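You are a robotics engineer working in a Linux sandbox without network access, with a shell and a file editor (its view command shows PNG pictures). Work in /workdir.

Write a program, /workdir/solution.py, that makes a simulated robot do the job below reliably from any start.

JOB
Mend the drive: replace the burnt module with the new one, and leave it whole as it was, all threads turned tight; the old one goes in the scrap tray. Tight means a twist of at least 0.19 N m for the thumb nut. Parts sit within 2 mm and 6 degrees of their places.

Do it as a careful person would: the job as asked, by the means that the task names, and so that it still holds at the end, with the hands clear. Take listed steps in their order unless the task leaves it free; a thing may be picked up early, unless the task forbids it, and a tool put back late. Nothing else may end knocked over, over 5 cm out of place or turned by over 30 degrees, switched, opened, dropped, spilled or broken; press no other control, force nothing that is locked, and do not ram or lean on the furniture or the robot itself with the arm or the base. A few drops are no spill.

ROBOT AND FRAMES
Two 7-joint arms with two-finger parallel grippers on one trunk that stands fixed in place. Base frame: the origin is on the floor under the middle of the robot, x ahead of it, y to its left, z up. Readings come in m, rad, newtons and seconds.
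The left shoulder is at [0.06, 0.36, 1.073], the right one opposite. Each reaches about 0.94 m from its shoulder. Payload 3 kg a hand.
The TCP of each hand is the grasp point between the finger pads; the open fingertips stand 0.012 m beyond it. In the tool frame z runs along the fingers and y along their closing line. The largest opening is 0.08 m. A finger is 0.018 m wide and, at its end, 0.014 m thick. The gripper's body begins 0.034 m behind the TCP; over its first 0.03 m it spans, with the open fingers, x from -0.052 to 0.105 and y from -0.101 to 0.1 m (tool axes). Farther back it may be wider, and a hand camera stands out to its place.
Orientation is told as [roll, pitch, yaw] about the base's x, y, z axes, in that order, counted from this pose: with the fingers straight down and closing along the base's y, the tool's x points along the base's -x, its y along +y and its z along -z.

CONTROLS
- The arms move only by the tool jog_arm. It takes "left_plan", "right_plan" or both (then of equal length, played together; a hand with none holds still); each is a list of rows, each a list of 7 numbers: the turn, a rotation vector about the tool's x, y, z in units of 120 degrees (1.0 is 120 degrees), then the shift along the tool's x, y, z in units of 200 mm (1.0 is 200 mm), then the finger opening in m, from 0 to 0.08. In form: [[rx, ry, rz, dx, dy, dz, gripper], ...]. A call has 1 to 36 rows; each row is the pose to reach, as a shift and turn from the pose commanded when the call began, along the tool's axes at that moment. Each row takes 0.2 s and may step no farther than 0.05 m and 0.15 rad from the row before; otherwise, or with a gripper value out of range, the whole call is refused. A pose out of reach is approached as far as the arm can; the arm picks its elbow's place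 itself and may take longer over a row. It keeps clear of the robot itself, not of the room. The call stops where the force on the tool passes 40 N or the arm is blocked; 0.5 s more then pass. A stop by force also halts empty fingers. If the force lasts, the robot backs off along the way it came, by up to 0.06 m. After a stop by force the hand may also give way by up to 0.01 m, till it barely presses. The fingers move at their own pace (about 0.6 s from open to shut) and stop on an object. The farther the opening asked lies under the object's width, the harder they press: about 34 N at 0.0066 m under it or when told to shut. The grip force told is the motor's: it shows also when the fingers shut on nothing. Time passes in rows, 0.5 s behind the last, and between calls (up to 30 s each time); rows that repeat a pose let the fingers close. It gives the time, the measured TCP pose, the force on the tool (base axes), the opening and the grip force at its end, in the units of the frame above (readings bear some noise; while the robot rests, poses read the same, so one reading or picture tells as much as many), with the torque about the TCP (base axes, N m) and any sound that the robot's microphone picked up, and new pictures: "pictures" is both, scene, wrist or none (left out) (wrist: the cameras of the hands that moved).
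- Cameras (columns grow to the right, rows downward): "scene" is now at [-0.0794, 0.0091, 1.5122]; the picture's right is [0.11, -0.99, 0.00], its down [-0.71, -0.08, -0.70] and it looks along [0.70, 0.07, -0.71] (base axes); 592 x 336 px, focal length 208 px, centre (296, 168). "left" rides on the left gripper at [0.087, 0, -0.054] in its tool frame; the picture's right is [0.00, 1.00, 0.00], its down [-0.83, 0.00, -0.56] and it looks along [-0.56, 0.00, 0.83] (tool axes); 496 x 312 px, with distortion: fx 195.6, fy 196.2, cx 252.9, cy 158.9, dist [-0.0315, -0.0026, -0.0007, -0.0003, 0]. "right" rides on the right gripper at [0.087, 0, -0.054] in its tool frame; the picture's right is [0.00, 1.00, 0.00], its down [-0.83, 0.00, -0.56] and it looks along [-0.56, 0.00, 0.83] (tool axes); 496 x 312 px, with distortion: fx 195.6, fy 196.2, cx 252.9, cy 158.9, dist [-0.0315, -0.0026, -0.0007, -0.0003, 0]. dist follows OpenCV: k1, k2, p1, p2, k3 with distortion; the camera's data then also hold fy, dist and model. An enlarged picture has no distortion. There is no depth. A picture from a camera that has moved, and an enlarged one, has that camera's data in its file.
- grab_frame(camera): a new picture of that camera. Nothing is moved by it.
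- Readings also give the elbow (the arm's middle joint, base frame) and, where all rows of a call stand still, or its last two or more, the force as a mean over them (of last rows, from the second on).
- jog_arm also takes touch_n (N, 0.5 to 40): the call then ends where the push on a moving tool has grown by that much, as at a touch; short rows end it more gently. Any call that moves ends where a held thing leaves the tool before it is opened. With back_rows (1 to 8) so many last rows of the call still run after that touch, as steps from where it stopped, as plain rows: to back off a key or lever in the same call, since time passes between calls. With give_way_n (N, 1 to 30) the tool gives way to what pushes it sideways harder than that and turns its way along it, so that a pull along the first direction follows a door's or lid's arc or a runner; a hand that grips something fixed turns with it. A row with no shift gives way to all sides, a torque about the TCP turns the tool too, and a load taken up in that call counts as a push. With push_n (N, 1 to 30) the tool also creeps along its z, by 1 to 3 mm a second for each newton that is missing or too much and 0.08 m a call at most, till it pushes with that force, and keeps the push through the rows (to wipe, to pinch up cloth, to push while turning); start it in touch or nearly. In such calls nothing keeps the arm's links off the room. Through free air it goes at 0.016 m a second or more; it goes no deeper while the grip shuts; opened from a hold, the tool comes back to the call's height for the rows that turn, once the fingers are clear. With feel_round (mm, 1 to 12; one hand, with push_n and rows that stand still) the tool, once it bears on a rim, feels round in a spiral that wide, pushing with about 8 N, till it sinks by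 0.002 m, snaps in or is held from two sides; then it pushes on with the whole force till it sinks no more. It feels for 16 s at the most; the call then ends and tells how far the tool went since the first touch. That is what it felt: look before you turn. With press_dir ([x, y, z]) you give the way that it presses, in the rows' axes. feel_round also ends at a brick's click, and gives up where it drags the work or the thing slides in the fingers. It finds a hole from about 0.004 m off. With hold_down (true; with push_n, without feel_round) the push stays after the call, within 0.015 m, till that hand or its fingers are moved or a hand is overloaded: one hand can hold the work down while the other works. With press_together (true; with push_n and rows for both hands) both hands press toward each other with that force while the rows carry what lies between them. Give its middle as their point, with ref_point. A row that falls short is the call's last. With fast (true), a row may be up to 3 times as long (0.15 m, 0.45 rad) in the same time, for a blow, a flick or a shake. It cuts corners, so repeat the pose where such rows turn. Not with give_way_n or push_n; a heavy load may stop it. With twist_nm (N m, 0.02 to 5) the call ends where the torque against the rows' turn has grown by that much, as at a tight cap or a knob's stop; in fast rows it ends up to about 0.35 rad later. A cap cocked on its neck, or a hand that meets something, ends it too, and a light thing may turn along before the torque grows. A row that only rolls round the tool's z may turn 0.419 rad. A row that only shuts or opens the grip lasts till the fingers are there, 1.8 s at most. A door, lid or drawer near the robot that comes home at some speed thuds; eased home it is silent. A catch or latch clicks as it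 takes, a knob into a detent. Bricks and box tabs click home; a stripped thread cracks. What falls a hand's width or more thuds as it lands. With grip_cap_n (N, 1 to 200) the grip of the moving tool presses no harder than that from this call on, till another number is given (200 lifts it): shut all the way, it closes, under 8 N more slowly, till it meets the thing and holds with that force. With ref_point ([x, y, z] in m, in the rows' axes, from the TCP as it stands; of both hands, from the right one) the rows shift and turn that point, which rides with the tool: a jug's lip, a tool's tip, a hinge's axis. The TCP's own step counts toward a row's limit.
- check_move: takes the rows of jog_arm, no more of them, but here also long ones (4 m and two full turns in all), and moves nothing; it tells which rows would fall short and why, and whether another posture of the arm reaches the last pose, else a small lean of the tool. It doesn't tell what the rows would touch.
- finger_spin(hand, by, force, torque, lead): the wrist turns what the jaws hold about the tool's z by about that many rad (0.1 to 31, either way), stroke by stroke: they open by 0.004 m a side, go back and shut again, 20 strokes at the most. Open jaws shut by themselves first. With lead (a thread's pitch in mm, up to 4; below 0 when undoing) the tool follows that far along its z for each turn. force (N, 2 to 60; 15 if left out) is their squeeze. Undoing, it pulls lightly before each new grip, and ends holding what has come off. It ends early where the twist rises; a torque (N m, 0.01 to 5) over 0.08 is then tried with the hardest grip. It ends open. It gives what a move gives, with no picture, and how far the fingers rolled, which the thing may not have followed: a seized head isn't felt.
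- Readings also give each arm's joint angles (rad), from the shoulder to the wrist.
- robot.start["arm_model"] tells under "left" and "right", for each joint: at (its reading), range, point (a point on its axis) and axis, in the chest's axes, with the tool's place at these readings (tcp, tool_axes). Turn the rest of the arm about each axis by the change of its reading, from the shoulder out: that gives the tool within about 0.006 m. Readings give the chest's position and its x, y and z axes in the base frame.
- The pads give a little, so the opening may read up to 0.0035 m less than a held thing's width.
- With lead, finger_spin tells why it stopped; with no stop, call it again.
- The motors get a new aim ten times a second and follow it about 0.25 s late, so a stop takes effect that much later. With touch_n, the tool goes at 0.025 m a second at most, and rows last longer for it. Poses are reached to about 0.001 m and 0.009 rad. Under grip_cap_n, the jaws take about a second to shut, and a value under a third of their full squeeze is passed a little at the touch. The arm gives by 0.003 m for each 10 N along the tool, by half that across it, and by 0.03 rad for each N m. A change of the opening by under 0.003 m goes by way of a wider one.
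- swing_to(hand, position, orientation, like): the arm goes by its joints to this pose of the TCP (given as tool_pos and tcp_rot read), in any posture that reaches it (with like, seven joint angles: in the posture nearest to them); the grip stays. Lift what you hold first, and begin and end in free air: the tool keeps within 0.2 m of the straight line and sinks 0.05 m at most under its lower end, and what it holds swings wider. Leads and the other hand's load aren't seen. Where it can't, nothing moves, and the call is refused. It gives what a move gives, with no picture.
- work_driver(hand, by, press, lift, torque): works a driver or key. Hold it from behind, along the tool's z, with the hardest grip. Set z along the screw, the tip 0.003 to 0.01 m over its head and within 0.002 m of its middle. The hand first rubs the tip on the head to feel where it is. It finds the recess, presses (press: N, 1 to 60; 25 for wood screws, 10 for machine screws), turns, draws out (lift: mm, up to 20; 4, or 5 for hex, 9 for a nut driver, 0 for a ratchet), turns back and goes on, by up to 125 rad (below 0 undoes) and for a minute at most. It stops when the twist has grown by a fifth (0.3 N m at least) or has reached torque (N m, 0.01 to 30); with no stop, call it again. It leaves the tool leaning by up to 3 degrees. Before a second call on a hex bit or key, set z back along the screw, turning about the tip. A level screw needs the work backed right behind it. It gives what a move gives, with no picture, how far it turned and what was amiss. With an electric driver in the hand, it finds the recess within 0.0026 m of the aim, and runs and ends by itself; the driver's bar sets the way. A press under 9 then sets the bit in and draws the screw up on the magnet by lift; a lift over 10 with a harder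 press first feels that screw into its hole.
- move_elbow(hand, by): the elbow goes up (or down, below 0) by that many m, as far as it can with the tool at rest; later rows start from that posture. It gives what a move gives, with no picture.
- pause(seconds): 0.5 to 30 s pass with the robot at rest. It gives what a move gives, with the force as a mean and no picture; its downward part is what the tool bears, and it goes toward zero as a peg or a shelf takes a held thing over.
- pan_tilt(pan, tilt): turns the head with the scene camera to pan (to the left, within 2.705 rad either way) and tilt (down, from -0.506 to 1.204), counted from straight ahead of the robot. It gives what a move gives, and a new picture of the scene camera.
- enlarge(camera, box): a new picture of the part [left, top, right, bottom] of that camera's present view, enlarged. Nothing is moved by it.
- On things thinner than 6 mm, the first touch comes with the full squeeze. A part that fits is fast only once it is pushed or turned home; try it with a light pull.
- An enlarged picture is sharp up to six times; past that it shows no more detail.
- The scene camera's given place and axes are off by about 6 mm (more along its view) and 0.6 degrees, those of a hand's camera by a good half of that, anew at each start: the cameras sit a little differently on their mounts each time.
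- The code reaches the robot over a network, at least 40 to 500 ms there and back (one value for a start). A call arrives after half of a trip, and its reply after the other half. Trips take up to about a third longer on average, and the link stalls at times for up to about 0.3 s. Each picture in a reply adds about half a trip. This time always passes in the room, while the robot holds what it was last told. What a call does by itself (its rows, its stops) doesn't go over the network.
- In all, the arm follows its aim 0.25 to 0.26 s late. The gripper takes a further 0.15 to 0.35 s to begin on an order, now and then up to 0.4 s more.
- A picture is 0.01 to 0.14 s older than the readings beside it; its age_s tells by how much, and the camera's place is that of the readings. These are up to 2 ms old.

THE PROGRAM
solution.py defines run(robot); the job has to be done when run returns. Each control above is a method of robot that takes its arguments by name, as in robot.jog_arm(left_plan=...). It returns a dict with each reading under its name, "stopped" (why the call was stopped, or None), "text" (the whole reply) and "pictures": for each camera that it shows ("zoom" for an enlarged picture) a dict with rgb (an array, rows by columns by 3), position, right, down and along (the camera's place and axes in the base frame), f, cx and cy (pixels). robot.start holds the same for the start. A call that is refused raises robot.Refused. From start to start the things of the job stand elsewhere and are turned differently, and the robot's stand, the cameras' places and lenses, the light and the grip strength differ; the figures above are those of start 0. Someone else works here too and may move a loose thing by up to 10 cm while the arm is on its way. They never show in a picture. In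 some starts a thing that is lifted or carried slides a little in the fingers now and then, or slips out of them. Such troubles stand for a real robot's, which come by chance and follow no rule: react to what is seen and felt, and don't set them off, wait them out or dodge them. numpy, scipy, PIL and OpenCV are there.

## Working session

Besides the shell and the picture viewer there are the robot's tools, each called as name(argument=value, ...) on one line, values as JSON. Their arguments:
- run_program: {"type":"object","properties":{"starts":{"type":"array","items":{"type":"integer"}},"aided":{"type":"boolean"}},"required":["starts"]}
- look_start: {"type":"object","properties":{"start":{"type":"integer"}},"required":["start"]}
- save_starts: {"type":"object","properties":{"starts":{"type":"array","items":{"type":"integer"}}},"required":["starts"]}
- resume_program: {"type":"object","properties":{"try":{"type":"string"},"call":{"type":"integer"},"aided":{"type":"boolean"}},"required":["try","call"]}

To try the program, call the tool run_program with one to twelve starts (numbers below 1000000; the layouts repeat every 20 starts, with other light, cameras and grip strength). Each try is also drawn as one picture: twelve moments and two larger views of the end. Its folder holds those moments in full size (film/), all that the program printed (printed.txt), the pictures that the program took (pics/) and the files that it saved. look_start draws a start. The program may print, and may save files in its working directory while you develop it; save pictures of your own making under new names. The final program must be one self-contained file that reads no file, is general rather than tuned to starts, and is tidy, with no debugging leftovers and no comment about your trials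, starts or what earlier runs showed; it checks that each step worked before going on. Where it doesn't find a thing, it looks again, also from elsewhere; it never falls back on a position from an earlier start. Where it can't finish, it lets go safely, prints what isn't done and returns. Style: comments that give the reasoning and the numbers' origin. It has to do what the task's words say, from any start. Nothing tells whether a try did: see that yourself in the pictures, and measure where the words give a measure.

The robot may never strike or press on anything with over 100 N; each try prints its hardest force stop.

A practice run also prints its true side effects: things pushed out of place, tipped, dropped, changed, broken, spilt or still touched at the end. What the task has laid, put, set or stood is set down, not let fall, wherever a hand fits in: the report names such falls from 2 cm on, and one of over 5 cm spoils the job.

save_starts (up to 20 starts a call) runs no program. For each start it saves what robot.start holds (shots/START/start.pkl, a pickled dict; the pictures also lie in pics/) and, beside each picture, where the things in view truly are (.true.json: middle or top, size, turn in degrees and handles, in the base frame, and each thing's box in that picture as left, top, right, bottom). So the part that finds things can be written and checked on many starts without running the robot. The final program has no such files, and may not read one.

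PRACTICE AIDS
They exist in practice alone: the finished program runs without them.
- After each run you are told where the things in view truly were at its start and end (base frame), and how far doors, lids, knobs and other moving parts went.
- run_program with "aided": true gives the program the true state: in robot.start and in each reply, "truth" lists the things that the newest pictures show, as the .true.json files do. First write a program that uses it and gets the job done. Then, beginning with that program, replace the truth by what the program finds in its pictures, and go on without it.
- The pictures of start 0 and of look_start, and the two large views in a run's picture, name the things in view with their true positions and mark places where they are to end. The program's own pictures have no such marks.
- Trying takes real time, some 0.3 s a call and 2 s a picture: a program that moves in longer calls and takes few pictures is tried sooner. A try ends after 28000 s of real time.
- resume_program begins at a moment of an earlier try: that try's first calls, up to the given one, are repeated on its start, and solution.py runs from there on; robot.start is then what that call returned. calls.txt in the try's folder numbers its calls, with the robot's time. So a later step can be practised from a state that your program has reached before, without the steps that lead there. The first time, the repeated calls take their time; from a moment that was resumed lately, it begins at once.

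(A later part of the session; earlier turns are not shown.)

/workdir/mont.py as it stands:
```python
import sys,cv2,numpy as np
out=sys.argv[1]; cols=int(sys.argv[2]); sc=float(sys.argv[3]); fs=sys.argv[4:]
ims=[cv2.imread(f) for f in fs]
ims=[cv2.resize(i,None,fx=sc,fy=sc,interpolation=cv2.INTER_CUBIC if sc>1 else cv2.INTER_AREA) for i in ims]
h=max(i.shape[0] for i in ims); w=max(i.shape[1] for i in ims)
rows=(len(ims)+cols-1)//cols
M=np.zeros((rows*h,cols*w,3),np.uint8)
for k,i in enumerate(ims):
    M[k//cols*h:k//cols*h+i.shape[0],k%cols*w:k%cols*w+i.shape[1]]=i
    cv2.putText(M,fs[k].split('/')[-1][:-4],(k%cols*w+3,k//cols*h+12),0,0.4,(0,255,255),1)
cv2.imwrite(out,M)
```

View /workdir/v/end059.png

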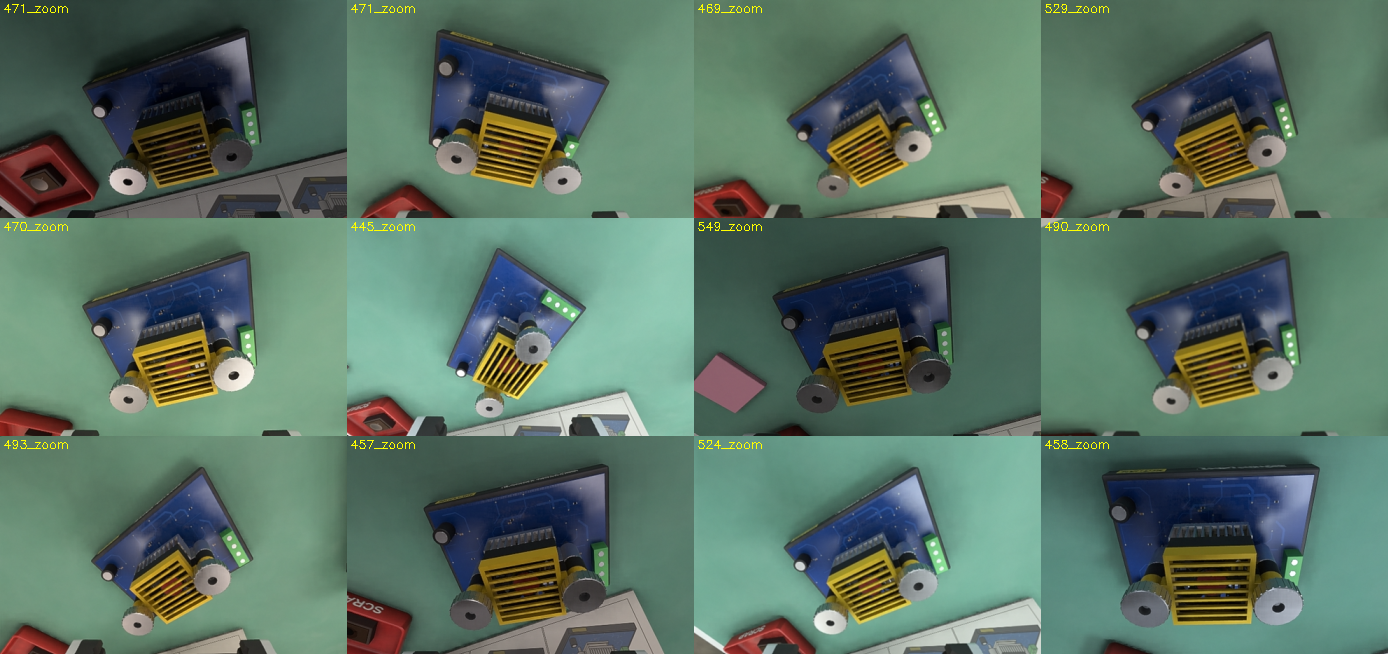

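View /workdir/v/m602.png

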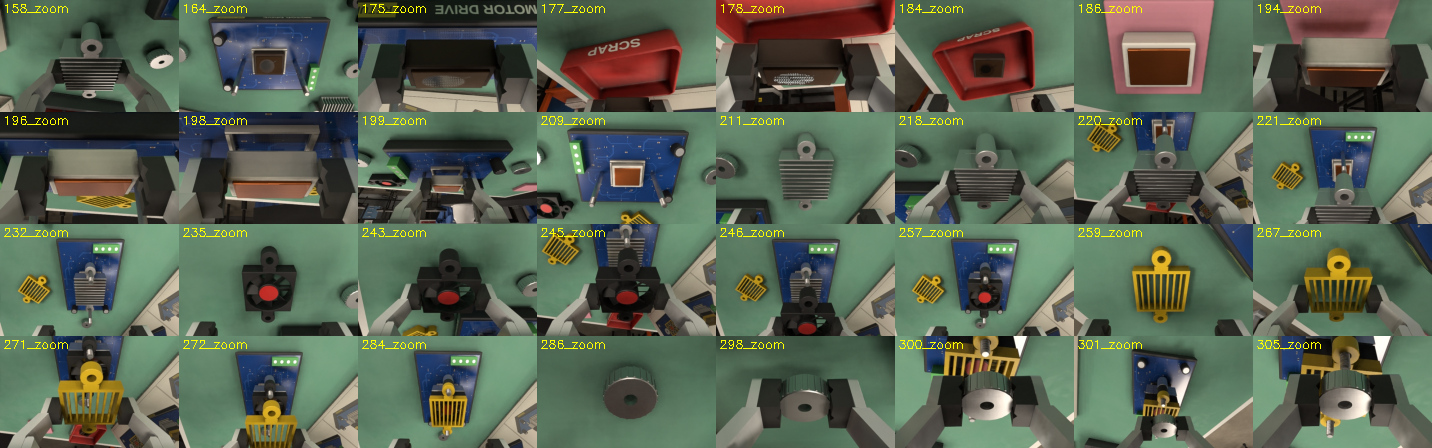

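```bash
cd /workdir; python mont.py v/m603.png 10 0.28 $(ls runs/059_start603/pics/*.png | sed -n 34,53p) $(ls runs/059_start606/pics/*.png | sed -n 34,53p); cat src/a_geom.py | sed -n 45,90p; sed -n 1,120p src/b_shapes.py
```

```text
    return np.asarray(points) @ pose[:3, :3].T + pose[:3, 3]


def inv(pose):
    return frame(-pose[:3, :3].T @ pose[:3, 3], pose[:3, :3].T)


def rotvec_of(pose):
    return Rotation.from_matrix(pose[:3, :3]).as_rotvec()


def yaw_of(pose):
    """The heading, taken from the y axis so that it also holds for a leaning tool."""
    return np.arctan2(-pose[0, 1], pose[1, 1])


def tilt_of(pose):
    return np.arccos(np.clip(pose[2, 2], -1, 1))


def wrap(angle, period=2 * np.pi):
    return (angle + period / 2) % period - period / 2


def length(vectors):
    return np.linalg.norm(vectors, axis=-1)


def apart(first, second):
    """Distance and angle between two poses."""
    return length(first[:3, 3] - second[:3, 3]), length(rotvec_of(inv(first) @ second))


def grid(xs, ys, zs):
    return np.stack(np.meshgrid(xs, ys, zs, indexing="ij"), -1).reshape(-1, 3)


def spread(reach, step):
    """Even steps from -reach to reach, with zero among them."""
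    count = int(round(reach / step))
    return np.arange(-count, count + 1) * step


# ---------------------------------------------------------------- shapes

class Shape:
    """A rigid thing as blocks and posts, with the edges that a camera sees on it.

    It is described in mm from the middle of its foot, and kept in m.
    """

    def __init__(self, step=1.5):
        self.step = step  # spacing of the points along an edge
        self.solids = np.zeros((0, 7))  # middle, half size, 1 for a post
        self.points = np.zeros((0, 3))
        self.tangents = np.zeros((0, 3))

    def edge(self, points, tangents):
        self.points = np.vstack([self.points, points * MM])
        self.tangents = np.vstack([self.tangents, np.broadcast_to(tangents, points.shape)])

    def line(self, start, end):
        start, run = np.array(start, float), np.subtract(end, start)
        count = int(length(run) / self.step)
        if count > 1:  # the corners are left out, as they are rounded
            self.edge(start + np.outer(np.arange(1, count) / count, run), run / length(run))

    def rect(self, x, y, z, dx, dy, corner=0.0):
        for side in (-0.5, 0.5):
            self.line((x - dx / 2 + corner, y + side * dy, z), (x + dx / 2 - corner, y + side * dy, z))
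            self.line((x + side * dx, y - dy / 2 + corner, z), (x + side * dx, y + dy / 2 - corner, z))

    def ring(self, x, y, z, diameter):
        angle = np.linspace(0, 2 * np.pi, max(12, int(np.pi * diameter / self.step)), False)
        out = np.stack([np.cos(angle), np.sin(angle), 0 * angle], 1)
        self.edge((x, y, z) + out * diameter / 2, np.cross(UP, out))

    def solid(self, x, y, low, high, dx, dy, is_post=0):
        row = np.array([x, y, (low + high) / 2, dx / 2, dy / 2, (high - low) / 2]) * MM
        self.solids = np.vstack([self.solids, [*row, is_post]])

    def block(self, x, y, low, high, dx, dy, rounding=0.0):
        self.solid(x, y, low, high, dx, dy)
        self.rect(x, y, low + rounding, dx, dy)
        self.rect(x, y, high, dx, dy)
        for cx, cy, _ in grid([x - dx / 2, x + dx / 2], [y - dy / 2, y + dy / 2], [0]):
            self.line((cx, cy, low), (cx, cy, high))

    def post(self, x, y, low, high, diameter):
        self.solid(x, y, low, high, diameter, diameter, 1)
        self.ring(x, y, low, diameter)
        self.ring(x, y, high, diameter)

    def walls(self, low, high, dx, dy, thickness):
        for side in (-0.5, 0.5):
            self.solid(side * (dx - thickness), 0, low, high, thickness, dy)
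            self.solid(0, side * (dy - thickness), low, high, dx, thickness)

    def hulls(self, pose):
        """For each solid, points in the base frame that enclose it."""
        angle = np.arange(12) * np.pi / 6
        circles = np.vstack([np.stack([np.cos(angle), np.sin(angle), 0 * angle + z], 1) for z in (-1, 1)])
        cube = grid([-1, 1], [-1, 1], [-1, 1])
        return [carry(pose, solid[:3] + solid[3:6] * (circles if solid[6] else cube)) for solid in self.solids]

    def outline(self, pose, eye):
        """Edge points and their directions in the base frame, with the posts' sides as seen from eye."""
        points, tangents = [self.points], [self.tangents]
        local_eye = carry(inv(pose), eye)
        for x, y, z, radius, _, half, _ in self.solids[self.solids[:, 6] > 0]:
            towards = local_eye[:2] - (x, y)
            aside = np.arccos(min(1.0, radius / length(towards)))
            heights = z + spread(half, self.step * MM)[1:-1]
            for angle in np.arctan2(towards[1], towards[0]) + np.array([-aside, aside]):
                points.append(grid([x + radius * np.cos(angle)], [y + radius * np.sin(angle)], heights))
                tangents.append(np.tile(UP, (len(heights), 1)))
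        return carry(pose, np.vstack(points)), np.vstack(tangents) @ pose[:3, :3].T

    def lowest(self, pose):
        return min(hull[:, 2].min() for hull in self.hulls(pose))

    def highest(self, pose):
        return max(hull[:, 2].max() for hull in self.hulls(pose))

    def hides(self, pose, points, eye, margin=-0.3 * MM):
        """Which of the points the thing hides from eye. It is taken a little smaller, lest it hide its own edges."""
        start = carry(inv(pose), points)[:, None]
        run = carry(inv(pose), eye) - start
        run = np.where(np.abs(run) < 1e-9, 1e-9, run)
        start = start - self.solids[:, :3]
        half = self.solids[:, 3:6] + margin
        first, second = (-half - start) / run, (half - start) / run
        enter, leave = np.minimum(first, second).max(-1), np.maximum(first, second).min(-1)
        square = (run[..., :2] ** 2).sum(-1)
        middle = -(start[..., :2] * run[..., :2]).sum(-1) / square
        chord = middle ** 2 - ((start[..., :2] ** 2).sum(-1) - half[:, 0] ** 2) / square
        chord = np.where(self.solids[:, 6] > 0, np.sign(chord) * np.sqrt(np.abs(chord)), np.inf)
        enter, leave = np.maximum(enter, middle - chord), np.minimum(leave, middle + chord)
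        return (np.minimum(leave, 1) > np.maximum(enter, 0)).any(1)


# All sizes below were measured in close pictures of the parts, from several sides.
STUD_X = 36  # the two studs stand this far from the drive's middle
STUD_TOP = 93.5
BOARD_TOP = 20


def drive_shape():
    shape = Shape(2.5)
    shape.block(0, 0, 0, 17.3, 150, 110)
    shape.solid(0, 0, 17, BOARD_TOP, 142, 102)
    shape.rect(0, 0, BOARD_TOP, 142, 102)
    shape.step = 1.5
    for side in (-1, 1):
        shape.post(STUD_X * side, 0, BOARD_TOP, STUD_TOP - 0.7, 6)  # the tip is chamfered
        shape.post(61, 34.2 * side, BOARD_TOP, 37.1, 13.7)  # capacitor
        shape.ring(61, 34.2 * side, 37.1, 9.9)
    shape.walls(BOARD_TOP, 23.8, 47.3, 39.3, 2)  # socket
    for z in (BOARD_TOP, 23.8):
        shape.rect(0, 0, z, 47.3, 39.3)
        shape.rect(0, 0, z, 43.3, 35.3)
    shape.block(-63.3, 24.8, BOARD_TOP, 32.2, 11.7, 40.5)  # terminal block
    for screw in (-1.5, -0.5, 0.5, 1.5):
```

```bash
cd /workdir; cat src/c_eye.py src/e_bench.py
```

```text
# ---------------------------------------------------------------- pictures

MAT_RGB = np.array([115, 170, 140])  # the mat in even light; it is the white balance's reference
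FAINT_EDGE = 0.03  # an edge this strong counts half; the cameras' grain stays well under it

# Hue (degrees), saturation and value ranges in a balanced picture.
COLOURS = {
    "green": ((105, 185), (0.12, 0.5), (0.2, 9)),
    "yellow": ((36, 68), (0.4, 1), (0.25, 9)),
    "blue": ((200, 255), (0.3, 1), (0.15, 9)),
    "red": ((-15, 13), (0.45, 1), (0.25, 9)),
    "copper": ((13, 36), (0.45, 1), (0.42, 9)),
    "pink": ((-40, 15), (0.08, 0.42), (0.5, 9)),
    "pale": ((0, 360), (0, 0.17), (0.3, 9)),
    "dark": ((0, 360), (0, 1), (0, 0.38)),
}


def sample(image, pixels, how=cv2.INTER_LINEAR):
    """The image's values at a table (rows x columns x 2) of pixel places; 0 outside."""
    return cv2.remap(image, np.float32(pixels), None, how)


def hull_mask(size, outlines):
    """A picture of the given (width, height) that is 1 within the hull of each set of pixels."""
    mask = np.zeros(size[::-1], np.uint8)
    for pixels in outlines:
        cv2.fillConvexPoly(mask, cv2.convexHull(np.int32(np.round(pixels))), 1)
    return mask


class Camera:
    """A camera's geometry; mount is the true camera's pose in the told camera's frame."""

    def __init__(self, picture, mount):
        axes = np.column_stack([picture["right"], picture["down"], picture["along"]])
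        self.told = frame(picture["position"], Rotation.from_matrix(axes).as_matrix())
        self.mount = mount
        self.focal = np.array([picture["f"], picture.get("fy", picture["f"])])
        self.centre = np.array([picture["cx"], picture["cy"]]) - 0.5  # told from the picture's corner
        self.dist = picture.get("dist", np.zeros(5))
        self.size = np.array(picture["rgb"].shape[1::-1])

    @property
    def pose(self):
        return self.told @ self.mount

    @property
    def eye(self):
        return self.pose[:3, 3]

    def project(self, points):
        local = carry(inv(self.pose), points)
        depth = np.maximum(local[..., 2], 0.01)
        x, y = local[..., 0] / depth, local[..., 1] / depth
        k1, k2, p1, p2, _ = self.dist
        r2 = np.minimum(x * x + y * y, 3.5)  # the lens's formula folds back beyond the picture
        radial = 1 + k1 * r2 + k2 * r2 * r2
        bent = np.stack([x * radial + 2 * p1 * x * y + p2 * (r2 + 2 * x * x),
                         y * radial + 2 * p2 * x * y + p1 * (r2 + 2 * y * y)], -1)
        return self.centre + self.focal * bent

    def scale(self, points):
        """Pixels per m at these points."""
        return self.focal[0] / np.maximum(carry(inv(self.pose), points)[..., 2], 0.01)

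    def normals(self, points, tangents):
        along = self.project(points + tangents * 1e-4) - self.project(points)
        return along[:, ::-1] * (1, -1) / (length(along)[:, None] + 1e-12)


class View(Camera):
    """A picture with its camera."""

    def __init__(self, picture, mount, balance=1.0):
        super().__init__(picture, mount)
        self.rgb = np.float32(picture["rgb"] * balance / 255)
        self.hsv = cv2.cvtColor(cv2.GaussianBlur(self.rgb, (0, 0), 0.7), cv2.COLOR_RGB2HSV)
        self.hand = []  # (shape, pose) of the fingers and of what they hold
        self.others = []  # the same for all else that may stand in the way
        # The structure tensor tells how strong an edge of any given direction is. The root
        # lifts the faint edges on the black parts.
        smooth = cv2.GaussianBlur(np.sqrt(self.rgb / self.rgb.mean() + 0.02), (0, 0), 0.7)
        gx, gy = (cv2.Scharr(smooth, cv2.CV_32F, *way) / 32 for way in ((1, 0), (0, 1)))
        self.tensor = np.dstack([(gx * gx - gy * gy).sum(2), (2 * gx * gy).sum(2)])

    def coloured(self, *names):
        """A picture that is 1 where one of these colours is."""
        hue, saturation, value = np.moveaxis(self.hsv, 2, 0)
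        found = np.zeros(hue.shape, bool)
        for (h0, h1), (s0, s1), (v0, v1) in (COLOURS[name] for name in names):
            found |= (((hue - h0) % 360 <= h1 - h0) & (s0 <= saturation) & (saturation <= s1)
                      & (v0 <= value) & (value <= v1))
        return np.float32(found)

    def unhidden(self, bodies=()):
        """A picture that is 0 where the hand or one of the bodies is, else 1."""
        outlines = [self.project(hull) for shape, pose in [*bodies, *self.hand] for hull in shape.hulls(pose)]
        return np.float32(1 - hull_mask(self.size, outlines))

    def shows(self, points, bodies=()):
        pixels = self.project(points)
        seen = ((pixels > 3) & (pixels < self.size - 4)).all(-1)
        for shape, pose in [*bodies, *self.hand, *self.others]:
            seen[seen] = ~shape.hides(pose, points[seen], self.eye)
        return seen

    def edges(self, bodies):
        """The points of the bodies' edges that the picture should show, their directions and their weights.

        Points that fall together in the picture share one weight, or a face seen edge-on would count most.
        """
        parts = [shape.outline(pose, self.eye) for shape, pose in bodies]
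        points, tangents = (np.vstack(part) for part in zip(*parts))
        seen = self.shows(points, bodies)
        cells = self.project(points[seen]) // max(1.5, 1.5 * MM * self.scale(points.mean(0)))
        _, cell, crowd = np.unique(cells @ (1, 10000), return_inverse=True, return_counts=True)
        return points[seen], tangents[seen], 1 / crowd[cell]

    def nearest_edges(self, points, normals, slack):
        """For each point: pixels along its normal to the likeliest edge, and how well that fits (0 to 1)."""
        sigma = np.maximum(slack * self.scale(points), 0.7)[:, None]
        steps = spread(min(2.5 * sigma.max() + 1, 40), 0.5)
        across = sample(self.tensor, self.project(points)[:, None] + steps[:, None] * normals[:, None])
        nx, ny = normals.T[..., None]
        energy = np.maximum(across[..., 0] * (nx * nx - ny * ny) + across[..., 1] * 2 * nx * ny, 0)
        before, here, after = energy[:, :-4], energy[:, 2:-2], energy[:, 4:]
        peak = (here > energy[:, 1:-3]) & (here >= energy[:, 3:-1])
        between = (after - before) / (2 * (2 * here - before - after) + 1e-12)
        offset = steps[2:-2] + np.clip(between, -0.5, 0.5)
        fit = peak * here / (here + FAINT_EDGE ** 2) * np.exp(-0.5 * (offset / sigma) ** 2)
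        best = np.arange(len(points)), fit.argmax(1)
        return offset[best], fit[best]

    def edge_maps(self, blur):
        """For eight directions of the normal: how near each pixel is to such an edge."""
        maps = []
        for angle in np.arange(8) * np.pi / 4:
            energy = np.maximum(self.tensor @ np.float32([np.cos(angle), np.sin(angle)]) - 0.5 * length(self.tensor), 0)
            near = cv2.dilate(energy / (energy + FAINT_EDGE ** 2), np.ones((2 * int(blur / 2) + 1,) * 2))
            near = cv2.GaussianBlur(near, (0, 0), blur / 2)
            maps.append(near - 0.5 * cv2.blur(near, (int(8 * blur) + 3,) * 2))  # clutter counts less
        return np.pad(maps, ((0, 0), (1, 1), (1, 1)))


# ---------------------------------------------------------------- fitting shapes to pictures

Fit = namedtuple("Fit", "share count pose")  # the share of so many edge points that the pictures bear out
NO_FIT = Fit(0.0, 1e9, np.eye(4))


def evidence(fit):
    """How far a fit stands out from chance, which bears out a fifth of any edges."""
    return (fit.share - 0.2) * np.sqrt(fit.count)


def placed(parts, pose):
    return [(shape, pose @ where) for shape, where in parts]


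def scan(views, parts, poses, shifts, step, keep):
    """Try each pose at each shift, step apart. Returns the best few poses that differ from each other."""
    charts = [view.edge_maps(max(1.0, 0.6 * step * view.scale(poses[0][:3, 3]))) for view in views]
    tries = []
    for pose in poses:
        scores, count = np.zeros(len(shifts)), 0.0
        for view, maps in zip(views, charts):
            points, tangents, weights = view.edges(placed(parts, pose))
            if len(points) >= 20:
                some = np.linspace(0, len(points) - 1, min(len(points), 60 + 100 // len(views))).astype(int)
                nx, ny = view.normals(points[some], tangents[some]).T
                way = np.round(np.arctan2(ny, nx) * 8 / np.pi).astype(int) % 8
                pixels = np.clip(view.project(points[some] + shifts[:, None]) + 1.5, 0, view.size + 1).astype(int)
                scores += np.average(maps[way, pixels[..., 1], pixels[..., 0]], 1, weights[some]) * weights.sum()
                count += weights.sum()
        if count:
            tries += [((scores[k] - 0.1 * count) / np.sqrt(count), pose, shifts[k]) for k in np.argsort(-scores)[:8]]
    best = []
    for _, pose, shift in sorted(tries, key=lambda entry: -entry[0]):
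        if all(np.any(np.array(apart(frame(shift) @ pose, other)) > (1.5 * step, 12 * DEG)) for other in best):
            best.append(frame(shift) @ pose)
            if len(best) == keep:
                break
    return best


def twist_rows(points, pulls, about):
    """How far small turns and shifts of the frame about move the points along the pulls."""
    return np.hstack([np.cross(points - about[:3, 3], pulls) @ about[:3, :3], pulls @ about[:3, :3]])


def nudged(pose, twist):
    return pose @ frame(twist[3:]) @ turn(twist[:3])


def refine(views, parts, pose, freedom, axes=None, slack=1.5 * MM, mount_freedom=np.zeros(6)):
    """Slide the parts, (shape, place in pose) each, onto the pictures' edges by Gauss-Newton steps.

    freedom is the expected error of pose: three turns and three shifts, in the given axes or else the
    base's. With mount_freedom the camera's mount is fitted too. Edges are first sought within slack, in
    the end within 0.3 mm.
    """
    about = frame(pose[:3, 3], None if axes is None else axes[:3, :3])
    place = inv(about) @ pose
    prior = np.concatenate([freedom, mount_freedom])
    total = np.zeros(12)
    for slack in np.geomspace(slack, 0.3 * MM, 2 + int(2 * np.log(slack / (0.3 * MM)))):
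        edges = [(view, *view.edges(placed(parts, about @ place))) for view in views]
        edges = [(view, carry(inv(about), points), tangents @ about[:3, :3], weights)
                 for view, points, tangents, weights in edges if len(points) >= 20]
        if not edges:
            return NO_FIT
        for _ in range(3):
            rows, offsets, fits = [], [], []
            for view, points, tangents, weights in edges:
                points = carry(about, points)
                pixels, scale = view.project(points), view.scale(points)
                normals = view.normals(points, tangents @ about[:3, :3].T)
                offset, fit = view.nearest_edges(points, normals, slack)
                pulls = np.stack([((view.project(points + 1e-5 * axis) - pixels) * normals).sum(1)
                                  for axis in np.eye(3)], 1) / (1e-5 * scale[:, None])
                rows.append(np.hstack([twist_rows(points, pulls, about), -twist_rows(points, pulls, view.pose)]))
                offsets.append(offset / scale)
                fits.append(fit * weights)
            rows, offsets, fits = np.vstack(rows) * prior, np.concatenate(offsets), np.concatenate(fits)
            weighted = rows.T * fits / (1.5 * slack) ** 2
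            step = np.linalg.solve(weighted @ rows + np.eye(12), weighted @ offsets - total)
            total += step
            about = nudged(about, (step * prior)[:6])
            for view in views:
                view.mount = nudged(view.mount, (step * prior)[6:])
    count = sum(weights.sum() for *_, weights in edges)
    return Fit(fits.sum() / (count + 10), count, about @ place)


# ---------------------------------------------------------------- the things and the bench

class Thing:
    """Something of the job. Its pose is kept relative to its carrier: the drive, the tray, the hand or none."""

    def __init__(self, name, shape, size, colours, symmetry=2):
        self.name, self.shape, self.size = name, shape, np.array(size) * MM
        self.colours = self.top_colours = colours
        self.symmetry = symmetry  # how often it looks the same in a full turn; 0 if it is round
        self.carrier, self.local, self.lost = None, None, False

    @property
    def pose(self):
        return self.local if self.carrier is None else self.carrier.pose @ self.local

    @property
    def middle(self):
        return carry(self.pose, UP * self.size[2] / 2)

    def put(self, pose, carrier=None):
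        self.carrier, self.lost = carrier, False
        self.local = pose if carrier is None else inv(carrier.pose) @ pose

    def lose(self):
        self.put(self.pose)
        self.lost = True

    def filling(self, step):
        """Points all through its box, in its own frame."""
        xs, ys, zs = (np.linspace(-side / 2, side / 2, 2 + int(side / step)) for side in self.size)
        return grid(xs, ys, zs + self.size[2] / 2)

    @lru_cache(maxsize=1000)
    def laid(self, heading, angle):
        """Its pose when tipped by angle about a level axis of its own (in degrees), resting on the origin."""
        tipped = turn(np.array([np.cos(heading * DEG), np.sin(heading * DEG), 0]) * angle * DEG) @ frame(-UP * self.size[2] / 2)
        return raised(tipped, -self.shape.lowest(tipped))


class Part(Thing):
    """A thing that the hand takes. seat is its place in the drive, grips are tool poses in its own frame.

    The pads hold it by its core: length and width, and lower and upper end, in mm.
    """

    def __init__(self, name, shape, size, colours, seat, grips, core, symmetry=2):
        super().__init__(name, shape, size, colours, symmetry)
        self.seat, self.grips, self.core = seat, grips, np.array(core) * MM
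        self.width, self.is_scrap = self.core[0], False  # scrap may lie upside down

    def loose_grips(self):
        """Grips for it however it lies: (tool pose in its frame, width between the pads, area held in m2)."""
        pad = grid(spread(8 * MM, 2 * MM), [0], np.arange(-5, 12, 2) * MM)
        dx, dy, low, high = self.core
        holds = []  # a frame between two faces with y across them, the faces' size, and their distance
        for quarter in np.arange(0, 4, 1 if self.symmetry else 0.25):
            face, width = ((dy, dx) if quarter % 2 else (dx, dy)) if self.symmetry else (dx / 2, dx)
            holds.append((standing(UP * (low + high) / 2, quarter * np.pi / 2), (face, high - low), width))
        for side in (-1, 1):  # by top and foot, for one that stands on its side next to something
            holds.append((frame(UP * self.size[2] / 2) @ turn((side * np.pi / 2, 0, 0)),
                          (dx, dy) if self.symmetry else (dx / 2, dx / 2), self.size[2]))
        for middle, face, width in holds:
            half, slope = np.array(face) / 2, np.arcsin(np.clip((self.pose @ middle)[2, 1], -1, 1))
            if abs(slope) > 20 * DEG:
                continue
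            for lean in np.array([-55, -50, -40, -25, -10, 0, 10, 20, 30, 35]) * DEG:
                axes = (inv(self.pose @ middle) @ tool((0, 0, 0), yaw_of(self.pose @ middle), lean, slope))[:3, :3]
                for bite in grid(spread(half[0] + 4 * MM, 4 * MM), [0], spread(half[1] + 4 * MM, 2 * MM)):
                    grip = frame(bite, axes) @ frame((0, 0, -8 * MM))
                    area = np.all(np.abs(carry(grip, pad)[:, ::2]) < half, 1).sum() * (2 * MM) ** 2
                    if area > 45 * MM ** 2:
                        yield middle @ grip, width, area

    def rest(self, grip):
        """How it is best set down from a grip: (cost, its pose as it touches z = 0, its pose once it has settled).

        The hand leans by some 80 degrees in all before it meets the bench, and a part tips the last 10 by
        itself. So it gets a quarter turn nearer to upright each time. Each quarter that is left costs 1.
        """
        if abs(grip[2, 1]) > 0.7:  # held by top and foot, it can only go onto a side again
            ways = [(line, 1) for line in range(0, 360, 90 if self.symmetry else 15)]
        else:  # tipped about the closing line
            ways = [(round(yaw_of(grip) / DEG) + 90, quarters) for quarters in (0, 1, -1, 2)]
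        options = []
        for line, quarters in ways:
            settled = self.laid(line, 90 * quarters)
            left = 0 if quarters == 2 and self.is_scrap else abs(quarters)
            left += 3 * (np.abs(settled[2, :3]) @ self.size > 0.06)  # a layer can't stand on its lug
            for short in (0, -5, 5, -10, 10):
                touching = self.laid(line, 90 * quarters + short)
                pose = touching @ grip
                scrape = max(0, 1.2 * MM - (hand_cloud(self.width) @ pose[2, :3]).min() - pose[2, 3])
                sags = max(0, 119 * DEG - tilt_of(pose))  # beyond 60 degrees the wrist comes near the bench
                options.append((left + abs(short) / 50 + 2000 * scrape + 20 * sags, touching, settled))
        return min(options, key=lambda option: option[0])


def module(name, colours, sides=()):
    # The studs are in the way of an upright hand. So it takes the module's near end, the fingertips
    # 14 mm from the middle and 7 mm over the foot (the socket is 4 high), and leans away from the studs.
    grips = [backed(tool((0, 0, 6.8 * MM), yaw, 17 * DEG), 14.2 * MM, 0) @ frame((0, 0, -12 * MM))
             for yaw in (np.pi / 2, -np.pi / 2)]
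    part = Part(name, module_shape(), (40, 32, 14), colours, frame(UP * BOARD_TOP * MM), grips, (40, 32, 0, 12.4))
    part.colours = colours + sides
    return part


def layer(name, shape, height, colours, foot, grip_height):
    grips = [tool((0, 0, grip_height * MM), yaw) for yaw in (0, np.pi)]
    return Part(name, shape, (88, 50, height), colours, frame(UP * foot * MM), grips, (50, 50, 0, height))


def thumb_nut(name, side):
    # The fingertips stay 4 mm over the foot, clear of the guard. The rim grips as eight flats; on a tight
    # nut a corner points along the drive.
    grips = [tool((0, 0, 16 * MM), flat * np.pi / 4) for flat in range(8)]
    seat = standing(np.array([STUD_X * side, 0, 83]) * MM, np.pi / 8)
    return Part(name, nut_shape(), (26, 26, 15), ("pale", "dark"), seat, grips, (24.5, 24.5, 5.4, 15), symmetry=0)


class Bench:
    """The bench from above, in cells of 2 mm: where there is free mat, and how high things stand."""

    CELL = 2 * MM
    CORNER = np.array([0.1, -0.6])
    SIZE = (560, 700)

    def __init__(self):
        xs, ys = (corner + np.arange(count) * self.CELL for corner, count in zip(self.CORNER, self.SIZE))
        self.places = np.dstack([*np.meshgrid(xs, ys), np.full(self.SIZE[::-1], BENCH)])
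        self.mat, self.top, self.shunned = np.zeros((3, *self.SIZE[::-1]), bool)  # shunned: setting down failed there
        self.strangers = np.zeros(self.SIZE[::-1], np.float32)

    def cells(self, points):
        return (points[..., :2] - self.CORNER) / self.CELL

    def at(self, chart, points):
        column, row = np.moveaxis(np.clip(self.cells(points) + 0.5, 0, np.array(self.SIZE) - 1).astype(int), -1, 0)
        return chart[row, column]

    def chart(self, view, image, height=0.0):
        """The image laid on a level plane at that height over the bench."""
        return sample(image, view.project(self.places + UP * height))

    def distance(self, region):
        """For each cell of the region, the way to the nearest cell outside it."""
        return cv2.distanceTransform(np.uint8(region), cv2.DIST_L2, 5) * self.CELL

    def see_mat(self, views):
        """The mat is the largest green patch, and the bench top is the rectangle round it."""
        green = np.any([self.chart(view, view.coloured("green")) > 0.7 for view in views], 0)
        count, labels, stats, _ = cv2.connectedComponentsWithStats(
            cv2.morphologyEx(np.uint8(green), cv2.MORPH_OPEN, np.ones((3, 3))))
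        if count < 2 or stats[1:, cv2.CC_STAT_AREA].max() * self.CELL ** 2 < 0.03:
            return False
        self.mat = labels == 1 + stats[1:, cv2.CC_STAT_AREA].argmax()
        self.corners = cv2.boxPoints(cv2.minAreaRect(cv2.findNonZero(np.uint8(self.mat))))
        self.top = hull_mask(self.SIZE, [self.corners]) > 0
        return True

    def see_strangers(self, views, bodies):
        """Whatever covers the mat and is none of the bodies gets a height that is on the safe side.

        Such things (leaflets that lean back, a reel stand) are at most 0.27 m high and rise
        by less than 2 in 1 from 0.04 m at their foot.
        """
        behind, in_sight = np.zeros((2, *self.mat.shape), bool)  # behind a body in some view; plain in some view
        for view in views:
            rays = [hull - view.eye for shape, pose in bodies for hull in shape.hulls(pose)]
            shadows = [self.cells(view.eye + ray * (BENCH - view.eye[2]) / ray[:, 2:]) for ray in rays]
            shadow = cv2.dilate(hull_mask(self.SIZE, shadows), np.ones((9, 9))) > 0
            behind |= shadow
            in_sight |= ~shadow & (self.chart(view, cv2.erode(view.unhidden(), np.ones((25, 25)))) > 0.5)
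        covered = np.uint8(self.top & ~self.mat & (in_sight | ~behind))
        large = cv2.morphologyEx(covered, cv2.MORPH_OPEN, np.ones((11, 11)))
        # Grey things mirror the mat in strips, so what lies close round them is taken in.
        covered = cv2.morphologyEx(covered & cv2.dilate(large, np.ones((25, 25))), cv2.MORPH_CLOSE, np.ones((13, 13))) > 0
        self.strangers = np.minimum(0.04 + 2 * self.distance(covered | ~self.top), 0.27) * covered

    def relief(self, bodies, margin):
        """The height of everything, each thing widened by margin."""
        chart = np.full(self.SIZE[::-1], BENCH, np.float32)
        for hull in sorted((hull for shape, pose in bodies for hull in shape.hulls(pose)), key=lambda h: h[:, 2].max()):
            cv2.fillConvexPoly(chart, cv2.convexHull(np.int32(np.round(self.cells(hull)))), float(hull[:, 2].max()))
        return cv2.dilate(np.maximum(chart, BENCH + self.strangers), np.ones((2 * round(margin / self.CELL) + 1,) * 2))

    def headroom(self, relief, points):
        return (points[:, 2] - self.at(relief, points)).min()
```

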